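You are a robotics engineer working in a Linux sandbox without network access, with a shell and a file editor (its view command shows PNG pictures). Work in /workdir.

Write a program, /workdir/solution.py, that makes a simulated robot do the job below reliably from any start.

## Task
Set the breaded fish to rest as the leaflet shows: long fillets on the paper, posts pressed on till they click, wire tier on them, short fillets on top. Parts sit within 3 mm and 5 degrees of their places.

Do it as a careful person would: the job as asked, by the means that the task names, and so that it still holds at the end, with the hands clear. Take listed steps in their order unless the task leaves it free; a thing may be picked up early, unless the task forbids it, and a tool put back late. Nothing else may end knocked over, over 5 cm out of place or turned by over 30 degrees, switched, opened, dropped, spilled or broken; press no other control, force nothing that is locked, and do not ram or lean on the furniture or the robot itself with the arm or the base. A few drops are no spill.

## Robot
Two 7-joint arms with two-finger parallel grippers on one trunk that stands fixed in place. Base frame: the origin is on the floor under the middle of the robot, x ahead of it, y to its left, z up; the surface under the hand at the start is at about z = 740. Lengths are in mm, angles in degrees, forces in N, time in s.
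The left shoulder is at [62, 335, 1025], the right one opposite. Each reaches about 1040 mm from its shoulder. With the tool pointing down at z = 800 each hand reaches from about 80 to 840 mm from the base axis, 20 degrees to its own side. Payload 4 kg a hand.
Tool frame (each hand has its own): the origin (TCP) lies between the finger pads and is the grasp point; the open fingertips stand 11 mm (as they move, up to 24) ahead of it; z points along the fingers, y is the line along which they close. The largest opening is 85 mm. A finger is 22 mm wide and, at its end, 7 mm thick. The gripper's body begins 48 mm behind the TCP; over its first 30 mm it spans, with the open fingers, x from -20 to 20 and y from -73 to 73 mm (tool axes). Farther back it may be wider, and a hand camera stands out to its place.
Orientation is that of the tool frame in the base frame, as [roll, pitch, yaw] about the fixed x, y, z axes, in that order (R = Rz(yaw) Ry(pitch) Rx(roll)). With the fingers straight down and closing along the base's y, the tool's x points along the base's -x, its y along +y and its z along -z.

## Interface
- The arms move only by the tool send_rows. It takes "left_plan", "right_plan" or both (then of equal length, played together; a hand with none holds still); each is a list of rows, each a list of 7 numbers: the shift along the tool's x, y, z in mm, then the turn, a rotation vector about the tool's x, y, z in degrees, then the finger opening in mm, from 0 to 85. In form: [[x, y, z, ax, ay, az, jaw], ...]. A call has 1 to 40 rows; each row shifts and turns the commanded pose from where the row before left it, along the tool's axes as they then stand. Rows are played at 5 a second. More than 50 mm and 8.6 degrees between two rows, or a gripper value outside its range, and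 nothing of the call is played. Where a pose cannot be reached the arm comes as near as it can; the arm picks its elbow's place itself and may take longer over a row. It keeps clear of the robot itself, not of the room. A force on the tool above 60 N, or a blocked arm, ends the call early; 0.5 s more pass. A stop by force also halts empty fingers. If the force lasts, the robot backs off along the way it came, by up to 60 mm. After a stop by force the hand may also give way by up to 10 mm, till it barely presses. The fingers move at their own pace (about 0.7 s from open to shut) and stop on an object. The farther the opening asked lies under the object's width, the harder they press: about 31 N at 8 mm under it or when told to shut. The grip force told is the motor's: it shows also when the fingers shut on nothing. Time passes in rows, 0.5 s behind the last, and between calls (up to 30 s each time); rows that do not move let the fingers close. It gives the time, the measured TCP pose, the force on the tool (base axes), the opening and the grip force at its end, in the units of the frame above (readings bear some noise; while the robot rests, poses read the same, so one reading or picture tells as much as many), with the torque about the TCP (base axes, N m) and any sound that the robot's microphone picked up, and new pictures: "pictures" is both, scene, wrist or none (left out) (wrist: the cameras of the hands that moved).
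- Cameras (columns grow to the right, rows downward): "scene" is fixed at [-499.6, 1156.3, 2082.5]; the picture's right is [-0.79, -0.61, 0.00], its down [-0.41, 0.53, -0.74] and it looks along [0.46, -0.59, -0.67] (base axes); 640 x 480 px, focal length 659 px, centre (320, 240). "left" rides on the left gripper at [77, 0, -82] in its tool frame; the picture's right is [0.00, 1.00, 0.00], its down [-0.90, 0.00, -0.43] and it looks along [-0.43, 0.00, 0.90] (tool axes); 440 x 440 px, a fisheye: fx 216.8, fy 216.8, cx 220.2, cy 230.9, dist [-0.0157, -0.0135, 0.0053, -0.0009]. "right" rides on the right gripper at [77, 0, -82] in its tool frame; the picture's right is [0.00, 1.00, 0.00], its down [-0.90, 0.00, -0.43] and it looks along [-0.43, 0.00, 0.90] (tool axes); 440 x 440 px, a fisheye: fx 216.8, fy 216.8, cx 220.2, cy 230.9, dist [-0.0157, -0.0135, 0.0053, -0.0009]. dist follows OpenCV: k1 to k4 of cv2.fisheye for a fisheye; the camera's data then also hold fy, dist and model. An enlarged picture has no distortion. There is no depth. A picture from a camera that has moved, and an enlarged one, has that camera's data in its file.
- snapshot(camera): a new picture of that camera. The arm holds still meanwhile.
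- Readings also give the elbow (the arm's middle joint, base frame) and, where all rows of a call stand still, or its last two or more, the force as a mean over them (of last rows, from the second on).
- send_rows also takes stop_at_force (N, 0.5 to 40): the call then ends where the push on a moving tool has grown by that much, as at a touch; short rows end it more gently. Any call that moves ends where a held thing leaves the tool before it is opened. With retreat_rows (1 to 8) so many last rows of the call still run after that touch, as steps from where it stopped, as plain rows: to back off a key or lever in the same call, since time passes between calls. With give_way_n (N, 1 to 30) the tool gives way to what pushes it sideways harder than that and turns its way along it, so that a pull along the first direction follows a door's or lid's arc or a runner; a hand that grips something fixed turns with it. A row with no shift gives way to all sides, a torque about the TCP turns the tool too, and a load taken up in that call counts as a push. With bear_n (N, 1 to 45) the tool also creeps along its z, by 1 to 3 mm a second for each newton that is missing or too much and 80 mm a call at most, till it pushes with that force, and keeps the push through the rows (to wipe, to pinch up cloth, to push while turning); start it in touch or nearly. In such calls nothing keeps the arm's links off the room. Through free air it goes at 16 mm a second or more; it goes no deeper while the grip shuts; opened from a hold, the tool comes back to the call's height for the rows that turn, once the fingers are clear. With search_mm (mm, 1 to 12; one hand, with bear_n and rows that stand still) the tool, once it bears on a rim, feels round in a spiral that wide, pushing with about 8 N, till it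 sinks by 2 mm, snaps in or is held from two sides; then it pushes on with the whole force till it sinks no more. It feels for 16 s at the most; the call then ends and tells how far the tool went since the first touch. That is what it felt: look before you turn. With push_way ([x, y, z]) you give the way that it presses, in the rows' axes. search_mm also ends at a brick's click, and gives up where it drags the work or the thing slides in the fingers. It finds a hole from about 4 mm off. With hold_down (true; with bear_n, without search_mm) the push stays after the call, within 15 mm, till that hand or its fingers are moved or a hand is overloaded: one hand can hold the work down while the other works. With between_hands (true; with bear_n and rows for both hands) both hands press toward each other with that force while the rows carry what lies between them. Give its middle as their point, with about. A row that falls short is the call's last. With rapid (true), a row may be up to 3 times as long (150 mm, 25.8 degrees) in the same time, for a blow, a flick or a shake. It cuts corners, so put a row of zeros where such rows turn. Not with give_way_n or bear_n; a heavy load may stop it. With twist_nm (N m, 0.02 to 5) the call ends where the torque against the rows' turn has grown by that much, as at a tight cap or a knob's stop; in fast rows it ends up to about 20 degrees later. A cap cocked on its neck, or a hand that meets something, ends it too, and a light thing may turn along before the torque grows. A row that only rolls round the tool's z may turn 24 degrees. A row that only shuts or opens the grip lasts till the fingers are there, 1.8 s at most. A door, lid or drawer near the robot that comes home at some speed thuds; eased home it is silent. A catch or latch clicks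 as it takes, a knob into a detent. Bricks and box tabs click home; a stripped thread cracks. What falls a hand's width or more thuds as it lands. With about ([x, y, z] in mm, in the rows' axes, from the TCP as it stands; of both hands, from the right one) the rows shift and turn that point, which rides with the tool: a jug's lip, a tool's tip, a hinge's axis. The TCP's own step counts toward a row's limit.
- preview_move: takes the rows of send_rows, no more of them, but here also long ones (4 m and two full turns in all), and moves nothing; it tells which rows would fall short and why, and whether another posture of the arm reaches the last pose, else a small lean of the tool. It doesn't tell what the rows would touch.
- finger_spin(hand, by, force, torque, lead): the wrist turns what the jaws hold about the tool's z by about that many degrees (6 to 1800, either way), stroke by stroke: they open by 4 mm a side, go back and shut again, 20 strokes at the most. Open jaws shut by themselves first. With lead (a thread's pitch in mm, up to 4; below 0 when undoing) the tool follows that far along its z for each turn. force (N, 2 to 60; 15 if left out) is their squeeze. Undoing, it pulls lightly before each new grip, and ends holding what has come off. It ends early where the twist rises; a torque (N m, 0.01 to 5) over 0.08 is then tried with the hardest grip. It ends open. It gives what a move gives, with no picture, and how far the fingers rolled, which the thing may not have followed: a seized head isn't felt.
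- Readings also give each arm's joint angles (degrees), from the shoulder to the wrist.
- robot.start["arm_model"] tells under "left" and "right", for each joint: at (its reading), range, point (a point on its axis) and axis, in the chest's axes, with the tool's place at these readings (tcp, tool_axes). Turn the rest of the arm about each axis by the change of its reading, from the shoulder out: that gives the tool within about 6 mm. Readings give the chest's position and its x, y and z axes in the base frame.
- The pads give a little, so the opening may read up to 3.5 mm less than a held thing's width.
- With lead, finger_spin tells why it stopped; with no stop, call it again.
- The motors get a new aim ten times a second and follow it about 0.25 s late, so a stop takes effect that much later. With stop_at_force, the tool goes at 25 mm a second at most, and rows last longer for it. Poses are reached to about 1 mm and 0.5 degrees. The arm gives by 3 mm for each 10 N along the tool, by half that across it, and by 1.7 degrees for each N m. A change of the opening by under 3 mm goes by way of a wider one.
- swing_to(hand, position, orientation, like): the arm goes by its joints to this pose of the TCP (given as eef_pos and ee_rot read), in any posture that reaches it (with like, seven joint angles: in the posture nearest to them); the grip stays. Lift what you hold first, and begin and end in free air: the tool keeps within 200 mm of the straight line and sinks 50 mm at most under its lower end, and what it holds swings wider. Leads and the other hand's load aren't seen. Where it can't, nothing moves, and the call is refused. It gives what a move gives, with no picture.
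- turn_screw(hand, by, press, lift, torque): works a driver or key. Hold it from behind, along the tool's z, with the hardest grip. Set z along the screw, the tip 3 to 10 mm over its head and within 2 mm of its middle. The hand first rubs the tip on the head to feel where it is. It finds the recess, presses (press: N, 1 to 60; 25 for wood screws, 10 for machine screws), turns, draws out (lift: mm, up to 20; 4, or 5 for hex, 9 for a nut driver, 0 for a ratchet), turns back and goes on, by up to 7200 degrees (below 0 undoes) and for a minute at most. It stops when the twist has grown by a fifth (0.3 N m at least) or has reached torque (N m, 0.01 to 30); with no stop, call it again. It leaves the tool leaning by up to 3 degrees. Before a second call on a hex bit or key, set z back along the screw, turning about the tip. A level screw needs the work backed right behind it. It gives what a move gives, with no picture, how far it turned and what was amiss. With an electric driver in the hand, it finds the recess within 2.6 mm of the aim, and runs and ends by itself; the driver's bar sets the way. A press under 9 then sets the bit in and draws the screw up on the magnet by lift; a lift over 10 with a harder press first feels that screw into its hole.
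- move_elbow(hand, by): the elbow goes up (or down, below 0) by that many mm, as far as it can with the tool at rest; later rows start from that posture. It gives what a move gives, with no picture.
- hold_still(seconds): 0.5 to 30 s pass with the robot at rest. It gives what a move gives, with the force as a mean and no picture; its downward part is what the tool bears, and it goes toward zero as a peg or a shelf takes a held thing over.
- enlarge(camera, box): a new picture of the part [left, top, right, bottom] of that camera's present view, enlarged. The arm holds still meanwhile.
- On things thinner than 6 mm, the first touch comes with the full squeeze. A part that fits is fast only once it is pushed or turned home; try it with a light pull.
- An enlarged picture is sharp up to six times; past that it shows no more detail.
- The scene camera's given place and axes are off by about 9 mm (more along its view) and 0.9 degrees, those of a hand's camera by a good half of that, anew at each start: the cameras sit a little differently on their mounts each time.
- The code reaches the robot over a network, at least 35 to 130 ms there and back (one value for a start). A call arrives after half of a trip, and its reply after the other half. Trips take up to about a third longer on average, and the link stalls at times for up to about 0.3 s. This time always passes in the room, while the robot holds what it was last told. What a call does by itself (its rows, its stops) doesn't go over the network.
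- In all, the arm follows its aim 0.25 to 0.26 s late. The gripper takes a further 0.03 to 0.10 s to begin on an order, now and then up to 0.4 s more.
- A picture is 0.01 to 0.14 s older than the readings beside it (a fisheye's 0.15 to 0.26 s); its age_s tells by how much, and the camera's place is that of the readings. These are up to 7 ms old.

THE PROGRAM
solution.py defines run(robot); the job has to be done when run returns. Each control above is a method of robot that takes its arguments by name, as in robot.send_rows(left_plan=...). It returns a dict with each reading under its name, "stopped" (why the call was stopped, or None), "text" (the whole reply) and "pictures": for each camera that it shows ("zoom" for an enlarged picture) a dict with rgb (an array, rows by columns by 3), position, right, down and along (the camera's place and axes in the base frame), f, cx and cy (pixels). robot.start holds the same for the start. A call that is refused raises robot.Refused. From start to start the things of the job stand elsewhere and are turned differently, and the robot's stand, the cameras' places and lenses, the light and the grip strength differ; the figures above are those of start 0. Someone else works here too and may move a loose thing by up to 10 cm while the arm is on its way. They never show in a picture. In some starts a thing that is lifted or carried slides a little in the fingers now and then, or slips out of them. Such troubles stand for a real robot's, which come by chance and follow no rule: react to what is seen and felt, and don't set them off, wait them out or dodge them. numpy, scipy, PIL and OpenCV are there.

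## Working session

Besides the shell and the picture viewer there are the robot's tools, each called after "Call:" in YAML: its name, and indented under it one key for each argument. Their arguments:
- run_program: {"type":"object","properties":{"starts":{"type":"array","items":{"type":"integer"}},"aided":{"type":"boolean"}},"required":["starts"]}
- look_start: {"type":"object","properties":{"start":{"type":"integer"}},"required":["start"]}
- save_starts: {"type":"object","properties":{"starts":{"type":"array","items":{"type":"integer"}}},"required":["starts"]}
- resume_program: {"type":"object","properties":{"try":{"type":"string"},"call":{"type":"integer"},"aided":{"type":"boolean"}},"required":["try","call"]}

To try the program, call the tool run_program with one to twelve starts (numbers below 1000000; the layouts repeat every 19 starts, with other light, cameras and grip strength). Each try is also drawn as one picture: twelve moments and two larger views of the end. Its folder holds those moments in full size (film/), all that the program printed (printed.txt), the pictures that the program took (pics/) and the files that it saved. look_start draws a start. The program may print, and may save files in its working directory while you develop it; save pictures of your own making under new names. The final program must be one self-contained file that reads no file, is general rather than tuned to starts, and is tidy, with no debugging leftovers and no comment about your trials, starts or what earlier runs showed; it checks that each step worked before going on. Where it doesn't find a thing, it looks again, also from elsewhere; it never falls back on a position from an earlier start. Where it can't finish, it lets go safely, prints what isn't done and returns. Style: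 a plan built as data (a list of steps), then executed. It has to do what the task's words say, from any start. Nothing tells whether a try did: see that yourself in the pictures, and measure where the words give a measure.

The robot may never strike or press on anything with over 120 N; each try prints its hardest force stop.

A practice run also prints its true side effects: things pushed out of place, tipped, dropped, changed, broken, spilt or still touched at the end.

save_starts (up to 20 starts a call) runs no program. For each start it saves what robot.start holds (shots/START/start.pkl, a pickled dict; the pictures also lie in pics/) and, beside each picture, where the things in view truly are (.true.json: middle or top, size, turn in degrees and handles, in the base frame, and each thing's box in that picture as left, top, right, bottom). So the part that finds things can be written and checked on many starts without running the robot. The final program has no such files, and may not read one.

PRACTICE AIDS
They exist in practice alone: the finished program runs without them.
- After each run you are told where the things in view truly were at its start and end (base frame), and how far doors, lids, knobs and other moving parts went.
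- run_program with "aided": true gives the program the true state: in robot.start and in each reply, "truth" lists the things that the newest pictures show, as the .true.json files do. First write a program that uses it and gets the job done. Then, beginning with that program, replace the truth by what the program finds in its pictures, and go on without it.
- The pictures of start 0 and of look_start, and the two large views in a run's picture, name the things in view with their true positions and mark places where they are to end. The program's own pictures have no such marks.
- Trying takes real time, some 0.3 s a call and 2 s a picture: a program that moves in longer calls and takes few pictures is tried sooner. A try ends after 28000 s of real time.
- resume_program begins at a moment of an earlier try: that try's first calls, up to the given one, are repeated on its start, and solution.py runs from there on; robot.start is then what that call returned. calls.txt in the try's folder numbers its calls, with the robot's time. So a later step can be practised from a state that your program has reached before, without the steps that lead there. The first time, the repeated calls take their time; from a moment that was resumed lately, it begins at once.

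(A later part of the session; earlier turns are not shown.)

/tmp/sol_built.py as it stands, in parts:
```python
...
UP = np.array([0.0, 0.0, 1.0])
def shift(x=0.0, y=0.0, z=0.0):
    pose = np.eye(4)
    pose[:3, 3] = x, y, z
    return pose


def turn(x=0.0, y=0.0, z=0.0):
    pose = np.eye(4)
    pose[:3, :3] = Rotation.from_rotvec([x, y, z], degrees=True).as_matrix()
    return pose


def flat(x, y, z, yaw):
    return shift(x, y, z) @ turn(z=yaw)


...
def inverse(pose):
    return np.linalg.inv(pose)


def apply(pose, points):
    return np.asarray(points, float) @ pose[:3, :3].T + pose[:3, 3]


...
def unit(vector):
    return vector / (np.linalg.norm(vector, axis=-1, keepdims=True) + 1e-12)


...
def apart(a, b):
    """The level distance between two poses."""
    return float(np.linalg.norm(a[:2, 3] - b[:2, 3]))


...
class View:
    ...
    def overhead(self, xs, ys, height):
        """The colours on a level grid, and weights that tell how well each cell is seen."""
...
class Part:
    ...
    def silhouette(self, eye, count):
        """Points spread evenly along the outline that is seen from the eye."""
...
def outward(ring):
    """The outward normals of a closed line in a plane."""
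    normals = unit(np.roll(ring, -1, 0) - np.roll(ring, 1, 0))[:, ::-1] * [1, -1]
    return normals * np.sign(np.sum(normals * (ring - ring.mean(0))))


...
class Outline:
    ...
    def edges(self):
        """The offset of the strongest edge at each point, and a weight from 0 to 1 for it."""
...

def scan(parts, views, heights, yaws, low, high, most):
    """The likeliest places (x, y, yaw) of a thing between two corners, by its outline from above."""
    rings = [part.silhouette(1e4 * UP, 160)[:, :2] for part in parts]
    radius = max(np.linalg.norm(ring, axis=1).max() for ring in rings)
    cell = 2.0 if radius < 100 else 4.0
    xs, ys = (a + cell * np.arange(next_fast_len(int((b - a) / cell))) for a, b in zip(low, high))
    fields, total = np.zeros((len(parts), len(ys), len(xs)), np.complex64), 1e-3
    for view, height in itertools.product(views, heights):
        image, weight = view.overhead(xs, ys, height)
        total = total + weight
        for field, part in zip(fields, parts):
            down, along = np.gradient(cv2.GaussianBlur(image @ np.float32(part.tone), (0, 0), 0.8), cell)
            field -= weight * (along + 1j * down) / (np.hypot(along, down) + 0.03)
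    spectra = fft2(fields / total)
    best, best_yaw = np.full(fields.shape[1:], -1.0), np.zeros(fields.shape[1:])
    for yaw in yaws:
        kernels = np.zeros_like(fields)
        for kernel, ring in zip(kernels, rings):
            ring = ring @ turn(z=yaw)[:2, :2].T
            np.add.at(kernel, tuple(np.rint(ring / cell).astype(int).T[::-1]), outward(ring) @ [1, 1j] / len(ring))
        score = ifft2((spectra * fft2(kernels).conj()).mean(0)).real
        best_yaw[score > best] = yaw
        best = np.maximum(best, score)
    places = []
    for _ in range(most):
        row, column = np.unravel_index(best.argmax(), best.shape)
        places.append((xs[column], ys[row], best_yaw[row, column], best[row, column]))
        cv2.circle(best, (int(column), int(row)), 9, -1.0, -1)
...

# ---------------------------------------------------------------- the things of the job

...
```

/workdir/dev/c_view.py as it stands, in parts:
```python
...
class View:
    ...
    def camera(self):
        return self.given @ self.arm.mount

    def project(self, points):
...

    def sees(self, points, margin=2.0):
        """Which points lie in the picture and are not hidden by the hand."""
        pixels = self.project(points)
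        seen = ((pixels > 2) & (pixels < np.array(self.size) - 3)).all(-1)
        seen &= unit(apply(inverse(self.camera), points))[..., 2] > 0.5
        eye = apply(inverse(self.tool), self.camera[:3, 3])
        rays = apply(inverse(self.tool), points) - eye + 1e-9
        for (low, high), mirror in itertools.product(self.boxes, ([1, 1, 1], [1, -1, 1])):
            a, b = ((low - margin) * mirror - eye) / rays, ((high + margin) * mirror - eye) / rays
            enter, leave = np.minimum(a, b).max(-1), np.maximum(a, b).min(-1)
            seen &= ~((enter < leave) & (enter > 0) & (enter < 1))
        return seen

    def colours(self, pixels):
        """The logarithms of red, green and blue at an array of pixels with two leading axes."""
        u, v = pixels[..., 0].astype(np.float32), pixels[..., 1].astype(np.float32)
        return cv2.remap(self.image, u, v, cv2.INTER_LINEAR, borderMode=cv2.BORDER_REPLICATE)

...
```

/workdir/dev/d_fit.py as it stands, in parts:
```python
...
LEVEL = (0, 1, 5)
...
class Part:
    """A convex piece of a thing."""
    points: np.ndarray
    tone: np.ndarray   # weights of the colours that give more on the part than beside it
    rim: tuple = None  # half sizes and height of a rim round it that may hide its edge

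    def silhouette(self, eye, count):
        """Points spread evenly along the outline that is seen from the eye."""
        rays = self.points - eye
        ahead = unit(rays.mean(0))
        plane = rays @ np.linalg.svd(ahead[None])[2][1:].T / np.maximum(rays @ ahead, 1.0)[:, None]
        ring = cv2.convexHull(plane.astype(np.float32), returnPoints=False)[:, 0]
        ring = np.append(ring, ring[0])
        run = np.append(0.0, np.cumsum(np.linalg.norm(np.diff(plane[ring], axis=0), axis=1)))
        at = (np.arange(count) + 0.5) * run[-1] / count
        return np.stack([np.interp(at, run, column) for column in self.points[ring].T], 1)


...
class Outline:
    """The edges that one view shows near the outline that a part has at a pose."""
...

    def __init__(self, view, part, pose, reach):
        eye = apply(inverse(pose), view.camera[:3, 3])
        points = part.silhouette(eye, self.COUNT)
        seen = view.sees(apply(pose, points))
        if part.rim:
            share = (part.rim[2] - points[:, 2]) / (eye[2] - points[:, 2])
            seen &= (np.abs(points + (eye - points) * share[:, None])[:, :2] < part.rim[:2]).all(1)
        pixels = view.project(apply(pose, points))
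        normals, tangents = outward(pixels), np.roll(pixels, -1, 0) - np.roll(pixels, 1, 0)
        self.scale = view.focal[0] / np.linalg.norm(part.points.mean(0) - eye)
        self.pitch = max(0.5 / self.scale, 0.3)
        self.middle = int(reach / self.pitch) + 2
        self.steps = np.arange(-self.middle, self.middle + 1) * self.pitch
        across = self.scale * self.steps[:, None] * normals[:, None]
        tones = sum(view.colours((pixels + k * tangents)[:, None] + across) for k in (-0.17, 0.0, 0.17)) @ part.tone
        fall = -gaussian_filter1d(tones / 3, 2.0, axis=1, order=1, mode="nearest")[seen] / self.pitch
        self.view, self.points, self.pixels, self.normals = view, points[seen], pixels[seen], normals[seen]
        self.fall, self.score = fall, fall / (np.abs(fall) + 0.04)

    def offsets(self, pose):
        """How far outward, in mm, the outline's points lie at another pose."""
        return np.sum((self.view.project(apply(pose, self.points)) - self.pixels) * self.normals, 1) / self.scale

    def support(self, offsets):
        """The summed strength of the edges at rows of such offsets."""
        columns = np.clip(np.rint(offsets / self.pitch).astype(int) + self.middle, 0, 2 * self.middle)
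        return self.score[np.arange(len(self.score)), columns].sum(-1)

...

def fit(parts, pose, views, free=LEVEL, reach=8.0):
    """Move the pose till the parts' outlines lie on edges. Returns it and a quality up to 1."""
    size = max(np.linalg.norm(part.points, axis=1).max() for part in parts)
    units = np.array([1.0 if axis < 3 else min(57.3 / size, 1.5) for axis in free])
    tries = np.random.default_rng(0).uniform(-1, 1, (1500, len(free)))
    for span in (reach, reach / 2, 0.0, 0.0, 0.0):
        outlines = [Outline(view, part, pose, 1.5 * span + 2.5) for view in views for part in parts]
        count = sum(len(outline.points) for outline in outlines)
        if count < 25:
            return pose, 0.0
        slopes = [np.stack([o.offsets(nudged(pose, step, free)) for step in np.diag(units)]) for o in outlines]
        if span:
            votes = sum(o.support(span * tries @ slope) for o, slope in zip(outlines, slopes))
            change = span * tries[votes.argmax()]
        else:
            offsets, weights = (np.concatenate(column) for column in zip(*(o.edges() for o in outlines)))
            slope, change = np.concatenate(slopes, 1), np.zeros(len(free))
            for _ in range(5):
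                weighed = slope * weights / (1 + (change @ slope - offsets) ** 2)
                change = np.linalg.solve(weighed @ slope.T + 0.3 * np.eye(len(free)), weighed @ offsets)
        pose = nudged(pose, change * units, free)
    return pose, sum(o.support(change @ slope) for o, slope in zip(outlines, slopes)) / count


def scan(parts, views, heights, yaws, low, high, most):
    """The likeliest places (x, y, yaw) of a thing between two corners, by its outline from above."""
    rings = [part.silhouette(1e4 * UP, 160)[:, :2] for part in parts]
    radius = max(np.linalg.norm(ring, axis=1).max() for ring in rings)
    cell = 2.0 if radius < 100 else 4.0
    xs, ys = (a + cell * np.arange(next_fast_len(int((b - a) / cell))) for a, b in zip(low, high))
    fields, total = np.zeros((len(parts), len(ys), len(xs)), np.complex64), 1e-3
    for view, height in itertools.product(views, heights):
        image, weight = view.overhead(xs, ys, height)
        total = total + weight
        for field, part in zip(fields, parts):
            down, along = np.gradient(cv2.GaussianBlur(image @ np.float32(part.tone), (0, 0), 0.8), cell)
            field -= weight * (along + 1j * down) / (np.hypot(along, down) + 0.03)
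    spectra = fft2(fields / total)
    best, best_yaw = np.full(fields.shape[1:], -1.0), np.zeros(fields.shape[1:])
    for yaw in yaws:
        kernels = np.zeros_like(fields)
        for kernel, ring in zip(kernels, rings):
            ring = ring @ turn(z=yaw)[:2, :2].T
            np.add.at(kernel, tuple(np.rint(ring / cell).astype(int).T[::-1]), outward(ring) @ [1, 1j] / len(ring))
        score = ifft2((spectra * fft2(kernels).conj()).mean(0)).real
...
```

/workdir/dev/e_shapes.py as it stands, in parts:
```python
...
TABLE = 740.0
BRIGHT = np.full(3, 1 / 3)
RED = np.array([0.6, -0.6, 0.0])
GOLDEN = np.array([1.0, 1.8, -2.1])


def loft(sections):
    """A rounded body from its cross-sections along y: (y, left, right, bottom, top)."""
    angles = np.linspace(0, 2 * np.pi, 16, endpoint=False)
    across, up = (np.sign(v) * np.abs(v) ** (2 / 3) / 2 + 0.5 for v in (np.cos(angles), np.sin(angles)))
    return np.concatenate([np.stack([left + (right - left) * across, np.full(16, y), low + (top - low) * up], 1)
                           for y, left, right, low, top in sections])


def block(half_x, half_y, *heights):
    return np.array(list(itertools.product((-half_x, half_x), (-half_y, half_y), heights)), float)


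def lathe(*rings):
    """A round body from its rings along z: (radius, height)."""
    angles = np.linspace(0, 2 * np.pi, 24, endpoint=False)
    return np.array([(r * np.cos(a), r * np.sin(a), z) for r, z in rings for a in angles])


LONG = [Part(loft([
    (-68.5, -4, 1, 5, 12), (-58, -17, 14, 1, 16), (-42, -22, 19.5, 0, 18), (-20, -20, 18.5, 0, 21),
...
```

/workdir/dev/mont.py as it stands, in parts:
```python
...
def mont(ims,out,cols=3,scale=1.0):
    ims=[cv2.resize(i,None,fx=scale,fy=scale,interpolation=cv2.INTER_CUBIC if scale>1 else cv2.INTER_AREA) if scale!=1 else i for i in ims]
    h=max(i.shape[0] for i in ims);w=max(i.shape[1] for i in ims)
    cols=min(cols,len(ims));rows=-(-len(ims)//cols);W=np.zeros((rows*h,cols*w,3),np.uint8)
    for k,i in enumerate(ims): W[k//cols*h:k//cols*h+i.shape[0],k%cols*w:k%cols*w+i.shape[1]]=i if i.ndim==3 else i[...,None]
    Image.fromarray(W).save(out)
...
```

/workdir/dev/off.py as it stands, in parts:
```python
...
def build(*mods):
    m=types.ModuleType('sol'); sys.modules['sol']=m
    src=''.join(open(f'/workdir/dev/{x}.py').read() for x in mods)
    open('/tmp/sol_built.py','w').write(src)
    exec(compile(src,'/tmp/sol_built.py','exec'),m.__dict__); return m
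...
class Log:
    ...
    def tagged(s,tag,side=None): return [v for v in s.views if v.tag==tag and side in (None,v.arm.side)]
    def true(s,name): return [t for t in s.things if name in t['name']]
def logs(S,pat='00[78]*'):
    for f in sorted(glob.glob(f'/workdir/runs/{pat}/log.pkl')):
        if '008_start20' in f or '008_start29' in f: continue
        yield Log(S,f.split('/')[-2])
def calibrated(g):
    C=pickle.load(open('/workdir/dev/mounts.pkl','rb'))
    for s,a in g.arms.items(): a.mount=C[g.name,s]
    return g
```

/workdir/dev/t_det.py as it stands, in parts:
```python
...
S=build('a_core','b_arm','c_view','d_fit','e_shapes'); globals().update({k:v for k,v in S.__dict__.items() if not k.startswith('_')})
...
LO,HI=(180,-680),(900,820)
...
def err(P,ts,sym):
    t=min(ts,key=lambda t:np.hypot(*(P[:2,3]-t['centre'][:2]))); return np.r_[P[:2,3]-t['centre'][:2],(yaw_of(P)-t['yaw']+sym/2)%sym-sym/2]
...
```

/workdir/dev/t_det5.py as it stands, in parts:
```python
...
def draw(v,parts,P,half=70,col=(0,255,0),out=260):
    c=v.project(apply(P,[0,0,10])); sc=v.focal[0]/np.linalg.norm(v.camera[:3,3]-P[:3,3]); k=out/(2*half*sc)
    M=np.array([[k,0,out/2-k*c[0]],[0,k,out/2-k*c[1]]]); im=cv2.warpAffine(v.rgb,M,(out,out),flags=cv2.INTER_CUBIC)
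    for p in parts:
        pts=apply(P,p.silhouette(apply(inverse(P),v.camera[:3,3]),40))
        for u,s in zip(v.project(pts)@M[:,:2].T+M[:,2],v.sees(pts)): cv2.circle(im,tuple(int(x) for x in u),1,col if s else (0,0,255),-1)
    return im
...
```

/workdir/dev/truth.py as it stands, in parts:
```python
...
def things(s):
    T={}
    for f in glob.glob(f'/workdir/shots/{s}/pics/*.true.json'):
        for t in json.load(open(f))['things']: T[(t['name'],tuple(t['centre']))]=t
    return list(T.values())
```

View /workdir/my/c.png

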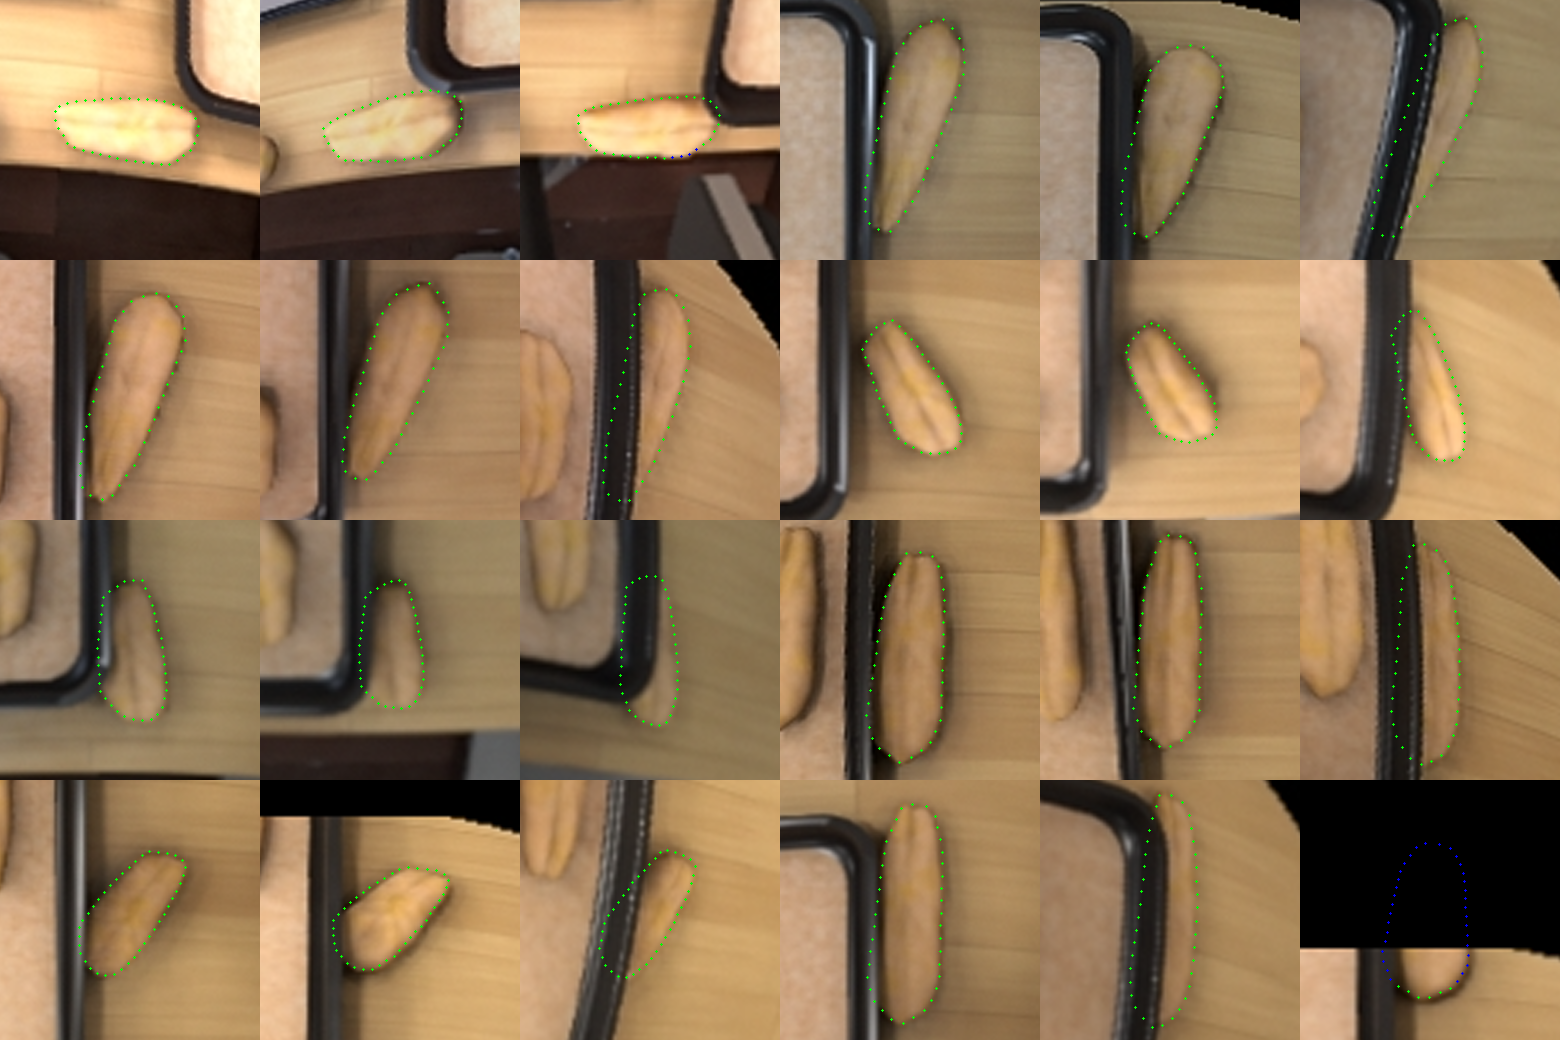

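```bash
cd /workdir/dev; python3 - <<'E'
s=open('c_view.py').read()
a=s.index('    def sees('); b=s.index('    def colours(')
s=s[:a]+'''    def sees(self, points, margin=2.0, screens=()):
        """Which points lie in the picture and are hidden neither by the hand nor by the screening things."""
        pixels, eye = self.project(points), self.camera[:3, 3]
        seen = ((pixels > 2) & (pixels < np.array(self.size) - 3)).all(-1)
        seen &= unit(points - eye) @ self.camera[:3, 2] > 0.53
        hand = self.boxes + margin * np.array([[-1.0], [1.0]])
        solids = [(self.tool, hand), (self.tool, hand * [1, -1, 1])] + [(t.pose, t.kind.boxes) for t in screens]
        for pose, boxes in solids:
            origin = apply(inverse(pose), eye)
            rays = apply(inverse(pose), points) - origin + 1e-9
            for low, high in boxes:
                a, b = (low - origin) / rays, (high - origin) / rays
                enter, leave = np.minimum(a, b).max(-1), np.maximum(a, b).min(-1)
                seen &= ~((enter < leave) & (enter > 0) & (enter < 1))
        return seen

'''+s[b:]
open('c_view.py','w').write(s)
s=open('d_fit.py').read()
s=s.replace('''    tone: np.ndarray   # weights of the colours that give more on the part than beside it
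    rim: tuple = None  # half sizes and height of a rim round it that may hide its edge
''','''    tones: list  # weights of red, green and blue that give more on the part than beside it
''')
s=s.replace("def __init__(self, view, part, pose, reach):","def __init__(self, view, part, pose, reach, screens):")
s=s.replace('''        seen = view.sees(apply(pose, points))
        if part.rim:
            share = (part.rim[2] - points[:, 2]) / (eye[2] - points[:, 2])
            seen &= (np.abs(points + (eye - points) * share[:, None])[:, :2] < part.rim[:2]).all(1)
''','''        seen = view.sees(apply(pose, points), screens=screens)
''')
s=s.replace('''        tones = sum(view.colours((pixels + k * tangents)[:, None] + across) for k in (-0.17, 0.0, 0.17)) @ part.tone
        fall = -gaussian_filter1d(tones / 3, 2.0, axis=1, order=1, mode="nearest")[seen] / self.pitch
''','''        colours = np.mean([view.colours((pixels + k * tangents)[:, None] + across) for k in (-0.17, 0, 0.17)], 0)
        slopes = gaussian_filter1d(colours[seen], 2.0, axis=1, order=1, mode="nearest") / self.pitch
        fall = (-slopes @ np.transpose(part.tones)).max(-1)
''').replace("fall / (np.abs(fall) + 0.04)","fall / (np.abs(fall) + 0.02)")
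s=s.replace("def fit(parts, pose, views, free=LEVEL, reach=8.0):","def fit(parts, pose, views, free=LEVEL, reach=8.0, screens=()):")
s=s.replace("Outline(view, part, pose, 1.5 * span + 2.5)","Outline(view, part, pose, 1.5 * span + 2.5, screens)")
s=s.replace('''The summed strength of the edges at rows of such offsets.''','''The strength of the edges at rows of such offsets.''').replace("columns].sum(-1)","columns]")
s=s.replace("votes = sum(o.support(span * tries @ slope) for","votes = sum(o.support(span * tries @ slope).sum(1) for")
s=s.replace('''    return pose, sum(o.support(change @ slope) for o, slope in zip(outlines, slopes)) / count
''','''    support = np.concatenate([o.support(change @ slope) for o, slope in zip(outlines, slopes)])
    return pose, float(np.sort(support)[:count // 3].mean())
''')
s=s.replace("np.float32(part.tone)","np.float32(part.tones[0])").replace("np.hypot(along, down) + 0.03","np.hypot(along, down) + 0.015")
open('d_fit.py','w').write(s)
s=open('e_shapes.py').read()
s=s.replace('''BRIGHT = np.full(3, 1 / 3)
RED = np.array([0.6, -0.6, 0.0])
GOLDEN = np.array([1.0, 1.8, -2.1])
''','''BRIGHT, DARK = [(0.33, 0.33, 0.33)], [(-0.33, -0.33, -0.33)]
WHITE, RED = [(-0.5, 0.0, 0.7)], [(0.6, -0.6, 0.0)]
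GOLDEN = [(0.6, 0.4, 0.0), (0.6, 1.4, -2.0)]


@dataclass(eq=False)
class Kind:
    name: str
    parts: list        # what the cameras see of it
    boxes: np.ndarray  # what is solid of it: low and high corners


@dataclass(eq=False)
class Thing:
    kind: Kind
    pose: np.ndarray
''')
s=s[:s.index('LONG = [')]+'''def walls(half_x, half_y, thickness, height):
    x, y = half_x - thickness, half_y - thickness
    return np.array([[[-half_x, y, 0], [half_x, half_y, height]], [[-half_x, -half_y, 0], [half_x, -y, height]],
                     [[x, -half_y, 0], [half_x, half_y, height]], [[-half_x, -half_y, 0], [-x, half_y, height]]])


def fillet(name, sections):
    boxes = [[[min(a[1], b[1]) + 1, a[0], 0], [max(a[2], b[2]) - 1, b[0], max(a[4], b[4])]]
             for a, b in zip(sections, sections[1:])]
    return Kind(name, [Part(loft(sections), GOLDEN)], np.array(boxes, float))


LONG = fillet("long fillet", [
    (-68.5, -4, 1, 5, 12), (-58, -17, 14, 1, 16), (-42, -22, 19.5, 0, 18), (-20, -20, 18.5, 0, 21),
    (8, -17.5, 17.5, 0, 20.5), (40, -16, 17, 0, 15.5), (62, -9, 12, 1, 13.5), (68, -7, 7, 2, 11)])
SHORT = fillet("short fillet", [
    (-42.5, -1, 9.5, 4, 14), (-38, -10.5, 14.5, 0, 17), (-24, -20, 19, 0, 19), (-12, -19.5, 19, 0, 20),
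    (5, -18, 19, 0, 18), (29, -12.5, 16, 0, 16.5), (35, -11, 15, 0, 12), (42.5, 2, 12.5, 3, 11.5)])
PAN = Kind("pan", [Part(block(126, 94, 6.0), BRIGHT)], walls(162.5, 106, 7, 19.5))
TRAY = Kind("tray", [Part(block(157, 169.5, 29.0), DARK)], walls(157.5, 170, 8, 32))
POST = Kind("post", [Part(lathe((9.5, 0), (9.5, 55)), DARK)], np.array([[[-9, -9, 0], [9, 9, 72]]], float))
TIER = Kind("tier", [Part(apply(shift(x), block(6.5, 30, 30.0, 42.0)), RED) for x in (-140, 140)],
            np.array([[[-150, -93, 0], [150, 93, 4]], [[-147, -40, 0], [-133, 40, 43]], [[133, -40, 0], [147, 40, 43]]], float))
'''
open('e_shapes.py','w').write(s)
E
cat > t_det6.py <<'E'
from t_det import *
def near(V,pose,n=3):
    V=[v for v in V if v.sees(apply(pose,block(20,20,10))).mean()>.7]; V.sort(key=lambda v:apart(v.camera,pose))
    return [v for v in V[:n] if apart(v.camera,pose)<max(apart(V[0].camera,pose)+100,200)]
def inside(t,p,hx,hy):
    l=apply(inverse(t.pose),[p[0],p[1],0]); return abs(l[0])<hx and abs(l[1])<hy
def one(kind,V,h):
    x,y,yaw,sc=scan(kind.parts,V,[h],range(0,180,2),LO,HI,1)[0]; P=flat(x,y,740,yaw); P,q=fit(kind.parts,P,near(V,P,4),screens=[Thing(PAN,P)] if kind is PAN else []); return Thing(kind,P),q
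if __name__=='__main__':
  for g in logs(S):
    calibrated(g); V=g.tagged('survey'); t0=time.time(); C=[]
    tray,q1=one(TRAY,V,769); pan,q2=one(PAN,V,746)
    for kind in (LONG,SHORT):
        name=kind.name[:4]
        for rank,(x,y,yaw,sc) in enumerate(scan(kind.parts,V,[756],range(0,360,6),LO,HI,40)):
            z=752 if inside(tray,(x,y),157,170) else 740
            R=[]
            for fl in (0,180):
                P=flat(x,y,z,yaw+fl); R.append(fit(kind.parts,P,near(V,P,3),reach=7,screens=[tray,pan]))
            R.sort(key=lambda r:-r[1]); C.append((R[0][1],R[1][1],rank,name,R[0][0]))
    C.sort(key=lambda c:-c[0]-(.05 if c[3]=='long' else 0)); K=[]
    for c in C:
        ax=lambda c:apply(c[4],[[0,y,0] for y in np.linspace(-1,1,7)*(50 if c[3]=='long' else 25)])[:,:2]
        if all(np.linalg.norm(ax(c)[:,None]-ax(k),axis=2).min()>25 for k in K): K.append(c)
    print(g.name[4:],f'{q1:.2f} {q2:.2f}',err(tray.pose,g.true('tray'),180),' '.join(f'{n[0]}{100*q:.0f}/{100*q2:.0f}#{sc}'+(('' if np.hypot(*e[:2])<3 and abs(e[2])<3 else str(e.round())) if np.hypot(*(e:=err(P,g.true(n),360))[:2])<15 else f'X') for q,q2,sc,n,P in K[:10]))
E
export OMP_NUM_THREADS=1 OPENBLAS_NUM_THREADS=1; timeout 550 python3 -u t_det6.py
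```

```text
start4 0.75 0.88 [-3.7  3.2 -0.5] s51/45#32X s48/46#39X l36/21#27X l32/31#6X l32/26#1X s35/22#1X s34/28#11[ 2. -0.  3.] l28/23#25X l27/25#29X l24/16#9X
start8 0.46 0.85 [2.8 3.6 0. ] l57/43#14 s59/38#1 s49/25#38 s42/39#37X l31/30#2X l26/25#16X l24/8#8X l23/19#22X l22/10#10X s23/9#25X
start19 0.38 0.83 [-5.3  2.8  0.1] l62/55#23[-2.  2. -1.] s64/55#19[-4. -2.  5.] s52/39#18 l27/25#11X l23/17#0X s21/15#32X l14/9#35X l14/10#38X l14/11#25X l13/9#30X
start21 0.49 0.85 [-3.6  3.2 -0. ] l69/42#0 l62/60#18[-3.  3. -1.] s58/38#2 s55/49#34X l41/21#27X l32/26#9X l32/31#35X s36/32#35X l24/19#29X s24/24#23X
start22 0.53 0.84 [-2.   3.1 -0.1] s70/47#7 s65/39#0 s54/47#19X s51/24#31 s47/45#27X l32/28#10X l31/30#5X l26/26#23X s29/26#18X s26/1#16X
start25 0.02 0.82 [-14.3  -9.4  89.1] l62/52#32 s59/53#2X s33/26#33X l22/16#0X l20/19#13X l18/3#19X l17/2#18X l15/12#10X l12/10#37X l12/11#38X
start26 0.58 0.85 [-3.5  2.3  0. ] l65/51#15 l61/48#25 l61/51#32 s60/46#21 s37/20#0X l31/27#2X l28/24#38X l24/21#4X l24/22#6X s22/14#38X
start31 0.68 0.83 [2.  2.7 0.9] l70/62#38 s69/59#12[-0.  0.  4.] s64/47#11 s47/44#31X l28/25#3X l24/23#27X l23/19#10X l21/16#32X l20/-6#31X l17/8#28X
start32 0.59 0.85 [-3.   2.6 -1.2] l56/38#12[ 3. -1. -1.] s49/46#30X s44/38#34X s36/20#14X l29/25#1X l20/10#33X s24/19#37X l19/14#36X s24/14#19X s22/21#21X
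start33 0.63 0.86 [-1.8  2.9 -0.1] l69/59#0 l65/45#7 s63/53#0 s60/40#14 s52/39#20X s35/22#33X l28/28#34X s32/12#32X l26/26#16X s31/31#18X
start35 -0.02 0.85 [-14.7 -12.1  89.5] s68/48#14 s53/39#36X s39/39#39X l32/29#28X l25/20#7X s29/11#19X l22/19#18X s23/11#33X l15/5#29X s20/10#12X
start36 0.51 0.84 [-2.   3.3 -0.2] l70/48#36 s70/42#3[-1.  3.  0.] s52/51#30X s51/37#31X l27/26#15X l26/22#8X s27/22#34X s25/-1#28X l19/8#29X l18/15#17X
```

```bash
cd /workdir/dev; cat > t_scan.py <<'E'
from t_det6 import *
G=[calibrated(g) for g in logs(S)]
import inspect
src=open('/tmp/sol_built.py').read(); src=src[src.index('def scan('):src.index('# ---------------------------------------------------------------- the things')]
def variant(inset,soft,curv,blur=.8):
    s=src.replace("    radius = max(",f"    rings=[r-{inset}*outward(r) for r in rings]\n    radius = max(").replace("+ 0.015",f"+ {soft}").replace("(0, 0), 0.8",f"(0, 0), {blur}")
    s=s.replace("outward(ring) @ [1, 1j] / len(ring)",f"outward(ring) @ [1, 1j] * wts(ring,{curv})")
    d=dict(S.__dict__); d['wts']=wts; exec(s,d); return d['scan']
def wts(ring,c):
    n=outward(ring); t=gaussian_filter1d(np.linalg.norm(np.roll(n,1,0)-n,axis=1),4,mode='wrap'); return (1-c)/len(ring)+c*t/t.sum()
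for tone,inset,soft,curv in (((1,1.8,-2.1),0,.03,0),((1,1.8,-2.1),2,.015,.6),((.6,.4,0),2.5,.01,.6),((.6,1.,-.6),2.5,.01,.6),((.6,1.,-.6),2.5,.005,.6),((.6,1.,-.6),2.5,.01,0),((.6,1.,-.6),4,.01,.6)):
    f=variant(inset,soft,curv); ranks=[]
    for g in G:
        for kind in (LONG,SHORT):
            C=np.array(f([Part(kind.parts[0].points,[tone])],g.tagged('survey'),[758],range(0,360,10),(200,-600),(800,100),60))
            for t in g.true(kind.name[:4]+' ') if kind is LONG else g.true('short'):
                ok=(np.hypot(*(C[:,:2]-t['centre'][:2]).T)<10)&(abs((C[:,2]-t['yaw']+90)%180-90)<15); ranks.append(ok.argmax() if ok.any() else 99)
    print(tone,inset,soft,curv,len(ranks),np.sort(ranks)[-10:],np.median(ranks))
E
export OMP_NUM_THREADS=1 OPENBLAS_NUM_THREADS=1; timeout 550 python3 -u t_scan.py
cat > t_b.py <<'E'
from t_det6 import *
from t_det5 import draw
g=calibrated(Log(S,'008_start25')); t=g.true('tray')[0]; P=flat(*t['centre'][:2],740,t['yaw'])
W=[]
for v in g.tagged('survey','right')[1:]+g.tagged('fillet')[:1]:
    im=cv2.resize(v.rgb,None,fx=1.7,fy=1.7,interpolation=cv2.INTER_CUBIC)
    for z,col in ((32,(0,255,0)),(0,(255,0,0))):
        pts=apply(P,Part(block(157.5,170,z),0).silhouette(1e4*UP,120))
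        for u in (v.project(pts)+.5)*1.7-.5: cv2.circle(im,tuple(int(x) for x in u),1,col,-1)
    W.append(im[:560])
mont(W[:4],'/workdir/my/c.png',2,1)
E
python3 t_b.py
```

```text
(1, 1.8, -2.1) 0 0.03 0 96 [21 22 23 27 28 29 32 34 99 99] 6.0
(1, 1.8, -2.1) 2 0.015 0.6 96 [ 6  6  6  6  7  9 14 25 99 99] 2.0
(0.6, 0.4, 0) 2.5 0.01 0.6 96 [14 16 17 23 27 28 36 50 99 99] 2.0
(0.6, 1.0, -0.6) 2.5 0.01 0.6 96 [ 5  5  6  6  7 10 12 14 25 99] 2.0
(0.6, 1.0, -0.6) 2.5 0.005 0.6 96 [ 4  5  5  5  8  8 12 14 27 99] 2.0
(0.6, 1.0, -0.6) 2.5 0.01 0 96 [13 14 14 16 16 17 18 19 23 99] 3.0
(0.6, 1.0, -0.6) 4 0.01 0.6 96 [10 10 11 12 12 18 18 31 35 99] 2.0
```

View /workdir/my/c.png

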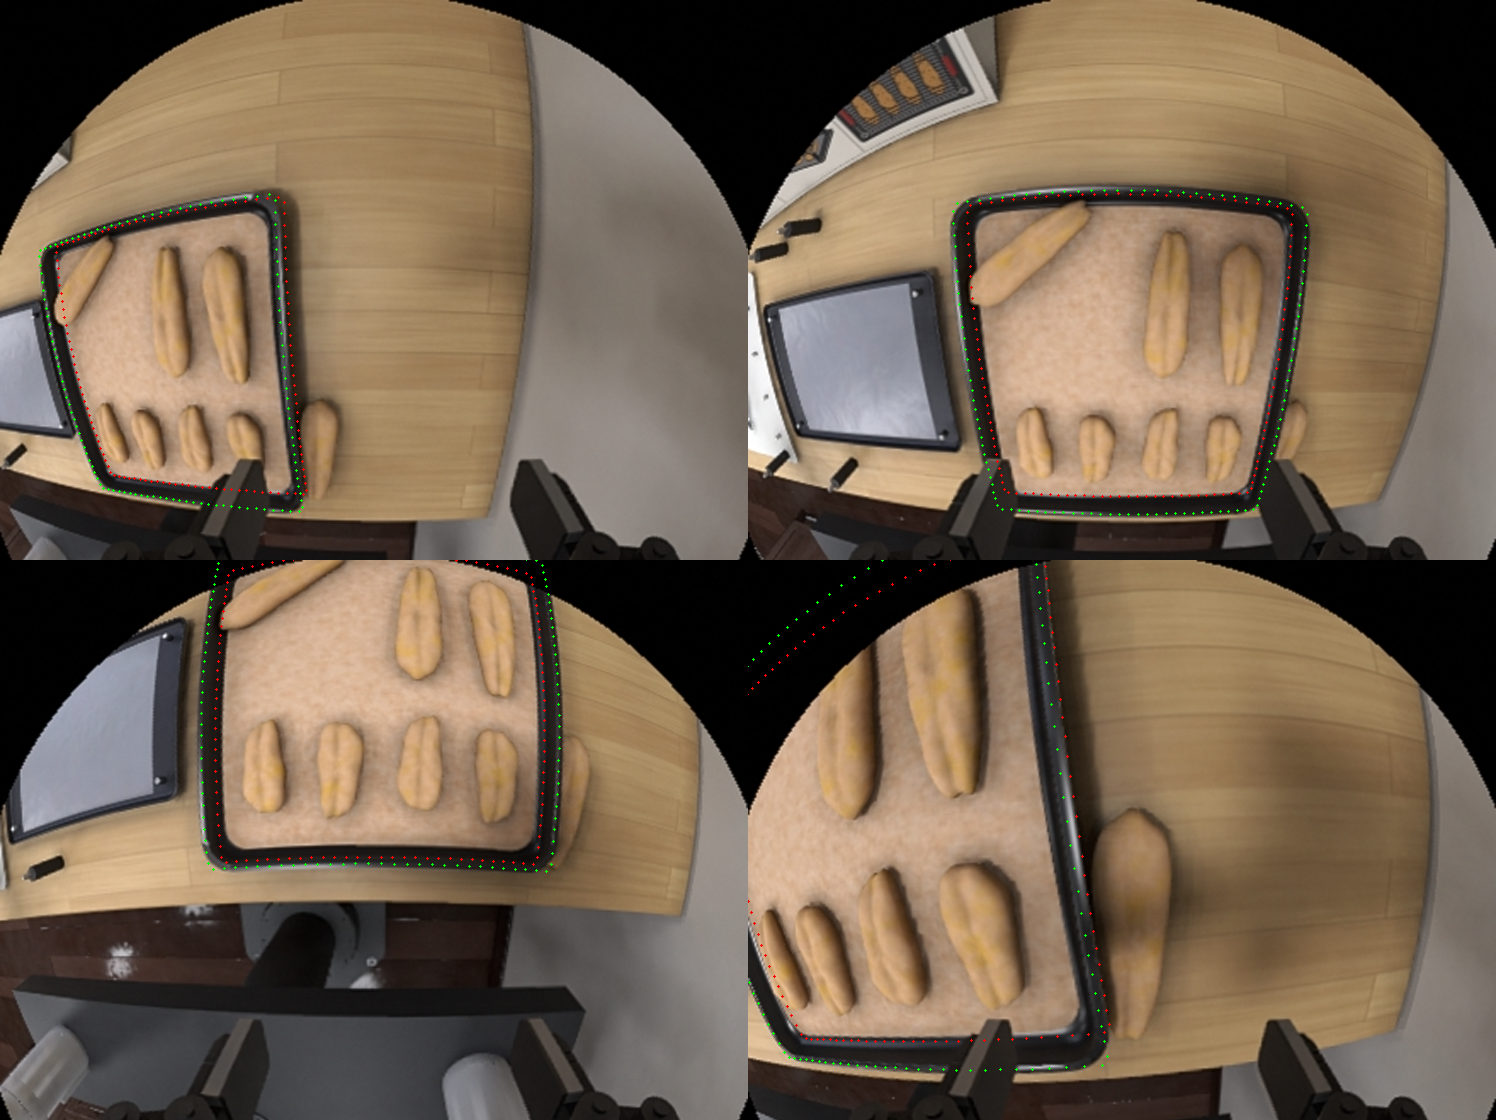

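```bash
cd /workdir/dev; python3 - <<'E'
s=open('d_fit.py').read()
s=s[:s.index('def scan(')]+'''def scan(part, views, heights, yaws, low, high, most, inset=0.0):
    """The likeliest places (x, y, yaw) of parts between two corners, by their outlines from above."""
    rings = [each.silhouette(1e4 * UP, 160)[:, :2] for each in part]
    cell = 2.0 if np.abs(rings).max() < 100 else 4.0
    xs, ys = (a + cell * np.arange(next_fast_len(int((b - a) / cell))) for a, b in zip(low, high))
    fields, total = np.zeros((len(part), len(ys), len(xs)), np.complex64), 1e-3
    for view, height in itertools.product(views, heights):
        image, weight = view.overhead(xs, ys, height)
        total = total + weight
        for field, each in zip(fields, part):
            down, along = np.gradient(cv2.GaussianBlur(image @ np.float32(each.tones[0]), (0, 0), 0.8), cell)
            field -= weight * (along + 1j * down) / (np.hypot(along, down) + 0.008)
    spectra = fft2(fields / total)
    best, best_yaw = np.full(fields.shape[1:], -1.0), np.zeros(fields.shape[1:])
    for yaw in yaws:
        kernels = np.zeros_like(fields)
        for kernel, ring in zip(kernels, rings):
            ring = ring @ turn(z=yaw)[:2, :2].T
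            normals = outward(ring)
            bends = gaussian_filter1d(np.linalg.norm(normals - np.roll(normals, 1, 0), axis=1), 4, mode="wrap")
            weights = bends / bends.sum() + 0.7 / len(ring) if inset else np.ones(len(ring))
            cells = np.rint((ring - inset * normals) / cell).astype(int)
            np.add.at(kernel, (cells[:, 1], cells[:, 0]), normals @ [1, 1j] * weights / weights.sum())
        score = ifft2((spectra * fft2(kernels).conj()).mean(0)).real
        best_yaw[score > best] = yaw
        best = np.maximum(best, score)
    places = []
    for _ in range(most):
        row, column = np.unravel_index(best.argmax(), best.shape)
        places.append((xs[column], ys[row], best_yaw[row, column], best[row, column]))
        cv2.circle(best, (int(column), int(row)), 9, -1.0, -1)
    return places


'''
s=s.replace("def scan(part, ","def scan(parts, ").replace("for each in part]","for part in parts]").replace("each.silhouette","part.silhouette").replace("len(part),","len(parts),").replace("for field, each in zip(fields, part)","for field, part in zip(fields, parts)").replace("each.tones","part.tones")
open('d_fit.py','w').write(s)
s=open('e_shapes.py').read()
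s=s.replace("GOLDEN = [(0.6, 0.4, 0.0), (0.6, 1.4, -2.0)]","WARM, COLD = [(1.0, 0.0, -1.0)], [(-1.0, 0.0, 1.0)]\nGOLDEN = [(0.6, 1.0, -0.6), (0.6, 1.4, -2.0), (0.4, 0.6, 0.0)]")
s=s.replace("[Part(block(157, 169.5, 29.0), DARK)]","[Part(block(157, 169.5, 29.0), COLD), Part(block(143, 156, 13.0), WARM)]")
open('e_shapes.py','w').write(s)
s=open('t_det6.py').read()
s=s.replace("scan(kind.parts,V,[756],range(0,360,6),LO,HI,40)","scan(kind.parts,V,[758],range(0,360,8),LO,HI,30,2.5)").replace("one(TRAY,V,769)","one(TRAY,V,760)")
open('t_det6.py','w').write(s)
E
export OMP_NUM_THREADS=1 OPENBLAS_NUM_THREADS=1; timeout 550 python3 -u t_det6.py
```

```text
start4 -0.37 0.88 [-4.   4.8 -0.2] l66/49#12 l65/33#0 l63/45#4 l62/49#1 s63/29#1 s60/42#3 s52/37#2[0. 3. 1.] l38/35#9X l36/21#6X l34/33#8X
start8 0.03 0.85 [-0.8  4.1  0.2] l65/44#1 l65/33#0 l63/45#2 l62/35#7 s60/39#0[ 0. -1.  4.] s60/40#1 s56/41#5[-2.  4. -1.] s51/25#3 l32/32#6X l30/24#29X
start19 -0.08 0.83 [-4.4  4.5 -0.2] l67/38#1 l65/41#2 l64/37#13 l64/57#0[-2.  2. -1.] s65/43#2 s64/40#5 s61/55#0[-4. -2.  5.] s53/39#1 l26/5#23X l21/19#3X
start21 -0.31 0.85 [-4.2 -2.8 -0.1] l72/46#0 l70/37#1 l66/44#2 s71/35#1 s69/39#2 l62/59#4[-3.  3. -0.] s63/46#5 s58/37#0 l41/18#27X s40/38#10X
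start22 -0.27 0.84 [-2.9 -3.4  0.1] l67/43#0 s72/62#0 l67/47#4 l66/41#1 l65/33#2 s67/39#1 s64/44#2 s53/25#3 l38/35#10X l33/27#16X
start25 -0.13 0.82 [4.2 6.3 0.1] l66/46#1 l66/52#3 l64/55#0 s67/41#1 s66/44#4 s66/37#3 l60/48#2 s62/44#2 l40/31#6X l35/14#28X
start26 -0.19 0.85 [-4.3 -3.9 -0.3] l65/51#3 l63/50#0 l62/52#2 l61/43#1 s63/40#2 s62/41#0 s61/41#4 s48/32#3 l40/38#5X s45/23#5X
start31 -0.23 0.83 [3.8 5.1 0.1] l70/61#3 l68/36#0 l65/53#5 s69/60#0[-1.  1.  4.] l63/39#2 s66/30#2 s65/44#1 s63/44#4[-1.  1.  4.] l40/34#24X l34/32#10X
start32 -0.16 0.85 [-4.2  3.4 -0.3] l64/45#16 l63/45#0 l62/41#1 s67/42#0 s64/41#8 s63/44#1 l58/38#2 s59/43#2 s33/16#29X l25/24#6X
start33 -0.30 0.86 [ 2.5 -3.3 -0.4] l69/63#0 l64/37#2 l63/42#3 l62/47#1 s65/48#0[ 1. -1.  3.] s64/50#1 s63/37#2 s57/40#4 s36/24#21X s32/24#10X
start35 -0.29 0.85 [3.5 4.5 0.3] l64/50#3 s69/50#0 l62/48#2 l62/48#1 l62/39#0 s64/43#3 s63/44#1[1. 0. 3.] s60/44#2 l35/33#6X l28/25#17X
start36 -0.20 0.84 [-3.6 -3.  -0.1] l70/45#6 l67/50#3 l66/40#0 l64/46#1 s65/42#2 s62/44#1 s62/54#3 s61/54#0 l37/35#14X s27/21#25X
```

```bash
cd /workdir/dev; cat > t_b.py <<'E'
from t_det6 import *
for part in TRAY.parts:
    A=[];b=[]
    for g in logs(S):
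        calibrated(g); t=g.true('tray')[0]; P=flat(*t['centre'][:2],740,t['yaw'])
        for v in g.tagged('survey','right')+g.tagged('fillet'):
            o=Outline(v,part,P,14,[]); off,w=o.edges()
            if not len(off): continue
            pts=o.points; ax=(abs(pts[:,0])/abs(part.points[0,0])>.999); ok=(w>.6)&(np.where(ax,abs(pts[:,1]),abs(pts[:,0]))<120)
            J=np.stack([o.offsets(P@np.diag([1+1/abs(part.points[0,0]),1,1,1]))*ax,o.offsets(P@np.diag([1,1+1/abs(part.points[0,1]),1,1]))*~ax,o.offsets(P@shift(z=1))],1)
            A.append(J[ok]); b.append(off[ok])
    A=np.concatenate(A);b=np.concatenate(b)
    for nm,m in (('all',A[:,2]>-9),('inside views',A[:,2]>0),('outside views',A[:,2]<0)):
        r=least_squares(lambda x:A[m]@x-b[m],np.zeros(3),loss='soft_l1',f_scale=.5); print(nm,m.sum(),abs(part.points[0])+r.x,np.percentile(abs(r.fun),[50,75,90]))
E
python3 t_b.py
```

```text
all 3028 [161.5 173.4  28.9] [0.9 1.6 2.3]
inside views 2377 [161.3 173.2  29.1] [0.9 1.5 2.3]
outside views 651 [162.1 174.3  30.7] [0.8 1.4 2.1]
all 3446 [146.4 159.1  12.6] [1.4 2.4 3.5]
inside views 2500 [146.5 158.8  12.6] [1.4 2.2 3.2]
outside views 946 [146.7 160.3  14.4] [1.6 2.6 4. ]
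```

```bash
cd /workdir/dev; sed -i 's/block(157, 169.5, 29.0), COLD/block(161.5, 173.5, 29.0), COLD/; s/block(143, 156, 13.0), WARM/block(146.5, 159, 12.5), WARM/' e_shapes.py
cat > t_post.py <<'E'
from t_det6 import *
def near2(V,pose,n=4):
    V=[v for v in V if v.sees(apply(pose,block(10,10,0,55))).mean()>.7]; V.sort(key=lambda v:apart(v.camera,pose)); return V[:n]
for g in logs(S):
    calibrated(g); V=g.tagged('survey'); t0=time.time(); C=[]
    tray,q1=one(TRAY,V,760); pan,q2=one(PAN,V,746)
    for rank,(x,y,yaw,sc) in enumerate(scan(POST.parts,V,[755,770,785],[0],LO,HI,12)):
        P=flat(x,y,743,0); P,q=fit(POST.parts,P,near2(V,P),free=(0,1,2),reach=7,screens=[tray,pan]); C.append((q,rank,sc,P))
    def e(P):
        t=min(g.true('post'),key=lambda t:np.hypot(*(P[:2,3]-t['centre'][:2]))); return np.r_[P[:2,3]-t['centre'][:2],P[2,3]-t['foot_top_z'][0]]
    print(g.name[4:],f'{q1:.2f}',err(tray.pose,g.true('tray'),180),' '.join(f'{100*q:.0f}/{100*sc:.0f}'+('X' if np.hypot(*e(P)[:2])>8 else str(e(P).round().astype(int))) for q,r,sc,P in C[:7]))
E
export OMP_NUM_THREADS=1 OPENBLAS_NUM_THREADS=1; timeout 550 python3 -u t_post.py
```

```text
start4 0.42 [-1.7  1.4 -0. ] 53/72[-1  0  1] 73/66[-1  0  0] -9/65X 54/65[ 0 -1 -1] 83/62[ 1  0 -5] -12/55X 4/53X
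start8 0.47 [-2.1  1.6 -0. ] 83/71[-1 -1  0] 25/67[-2 -1  0] 38/65[-1 -1  1] 85/62[-1  0  1] -33/61X -6/59X -3/56X
start19 0.53 [-0.9  0.5 -0.1] 84/67[-1 -1  0] 83/66[-1  0  1] 66/64[-1  1  1] -13/59X -28/59X -22/58X -72/56[-2  0  1]
start21 0.42 [-1.   1.2 -0. ] 84/72[ 0 -1  1] 86/68[0 0 1] 85/66[ 0 -1  0] 86/65[ 0 -1  1] -3/63X -2/61X -8/60X
start22 0.33 [0.7 0.4 0.1] 85/84[1 0 1] 78/73[-1  1  0] 85/70[ 0  1 -1] -18/69X 62/67[0 1 2] -5/65X -15/63X
start25 0.45 [0.8 1.8 0.1] 72/75[0 1 1] 83/72[ 1  0 -2] 82/70[1 0 0] 81/68[ 1  0 -2] 16/61X -16/58X 37/58X
start26 0.42 [-1.2 -0.2 -0.1] 90/75[ 0 -1  1] 84/67[ 0 -1  0] -7/63X -7/63X 82/62[0 0 1] 85/61[ 0 -1  0] -15/59X
start31 0.42 [-0.   1.6  0.1] 84/74[0 0 0] 82/72[0 0 1] 83/71[1 0 0] 81/68[ 0 -1  0] -20/60X -19/56X -9/55X
start32 0.33 [ 0.   0.  -0.1] 75/81[ 1 -1  0] 85/72[0 0 1] 63/70[ 1 -1 -1] -7/64X 71/63[ 0 -1  1] -4/59X 10/59X
start33 0.37 [-0.9  0.6 -0.4] 71/88[ 0 -1  1] -5/63X 47/62[-1  0  0] 40/59[ 0 -1  0] -0/56X 87/56[ 0 -1 -1] -12/55X
start35 0.36 [-0.4  1.   0.5] 86/70[ 0 -1  0] 68/68[ 0 -1  0] 5/63X 77/61[ 0 -1  0] 8/60X 86/59[0 0 0] -6/58X
start36 0.38 [-0.6  1.5 -0.1] 51/81[0 0 1] 86/68[0 0 1] 84/66[ 1  0 -1] -6/64X 37/62X -21/62X 5/61X
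```

```bash
cd /workdir/dev; cat > t_post.py <<'E'
from t_det6 import *
from t_det5 import draw
def near2(V,pose,n=4):
    V=[v for v in V if v.sees(apply(pose,block(10,10,0,55))).mean()>.7]; V.sort(key=lambda v:apart(v.camera,pose)); return V[:n]
W=[]
for g in logs(S):
    calibrated(g); V=g.tagged('survey'); t0=time.time(); C=[]
    tray,q1=one(TRAY,V,760); pan,q2=one(PAN,V,746)
    for rank,(x,y,yaw,sc) in enumerate(scan(POST.parts,V,[755,770,785],[0],LO,HI,120)):
        if inside(tray,(x,y),165,177) or inside(pan,(x,y),166,110): continue
        P=flat(x,y,743,0); P,q=fit(POST.parts,P,near2(V,P),free=(0,1,2),reach=7,screens=[tray,pan]); C.append((q,rank,sc,P))
        if len(C)==7: break
    def e(P):
        t=min(g.true('post'),key=lambda t:np.hypot(*(P[:2,3]-t['centre'][:2]))); return np.r_[P[:2,3]-t['centre'][:2],P[2,3]-t['foot_top_z'][0]]
    print(g.name[4:],' '.join(f'{100*q:.0f}/{100*sc:.0f}#{r}'+(f'X{P[:2,3].astype(int)}' if np.hypot(*e(P)[:2])>8 else '') for q,r,sc,P in C))
    for q,r,sc,P in C:
        if q<.45 and np.hypot(*e(P)[:2])<8: W+=[draw(v,POST.parts,P@shift(z=0),60,out=200) for v in near2(V,P)]
g=calibrated(Log(S,'008_start36')); t=[t for t in g.true('post') if t['tilt']>5][0]; print(t)
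P=shift(*t['centre']); W+=[draw(v,[],P@shift(z=-10),60,out=200) for v in near2(g.tagged('survey'),P)]
mont(W,'/workdir/my/c.png',8,1)
E
export OMP_NUM_THREADS=1 OPENBLAS_NUM_THREADS=1; timeout 550 python3 -u t_post.py
```

```text
start4 53/72#0 73/66#1 -9/65#2X[ 387 -503] 54/65#3 83/62#4 -12/55#5X[ 344 -500] -9/51#17X[ 360 -499]
start8 83/71#0 25/67#1 38/65#2 85/62#3 -33/61#4X[698 600] -6/59#5X[ 385 -489] -3/56#6X[693 540]
start19 84/67#0 83/66#1 66/64#2 -13/59#3X[391 332] -28/59#4X[331 349] -72/56#6 6/54#8X[780 333]
start21 84/72#0 86/68#1 85/66#2 86/65#3 -11/58#11X[587 616] 0/57#16X[832  78] -7/57#17X[ 288 -512]
start22 85/84#0 78/73#1 85/70#2 -18/69#3X[621 337] 62/67#4 21/62#8X[633 406] -4/60#9X[ 288 -514]
start25 72/75#0 83/72#1 82/70#2 81/68#3 -16/58#5X[ 290 -480] -24/57#12X[650 684] 0/56#14X[848 346]
start26 90/75#0 84/67#1 -7/63#3X[ 339 -510] 82/62#4 85/61#5 -15/56#17X[605 330] 0/56#20X[844 -50]
start31 84/74#0 82/72#1 83/71#2 81/68#3 -19/56#5X[736 299] 20/55#7X[687 322] -21/54#9X[707  35]
start32 75/81#0 85/72#1 63/70#2 -7/64#3X[ 286 -502] 71/63#4 -21/52#26X[650 402] -32/51#28X[ 291 -171]
start33 71/88#0 -5/63#1X[ 385 -518] 47/62#2 40/59#3 87/56#5 -12/55#6X[ 605 -469] -11/53#7X[ 279 -518]
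start35 86/70#0 68/68#1 5/63#2X[791 307] 77/61#3 8/60#4X[688 607] 86/59#5 -6/58#6X[409 612]
start36 51/81#0 86/68#1 84/66#2 -6/64#3X[ 340 -513] -21/62#5X[620 560] 0/60#7X[844  74] 0/59#8X[844   6]
{'name': 'rack post', 'centre': [529.0, 227.0, 762.0], 'size': [19.0, 19.0, 72.0], 'yaw': -20.0, 'tilt': 68, 'foot_top_z': [736.0, 788.0], 'box': [262, 214, 296, 230]}
```

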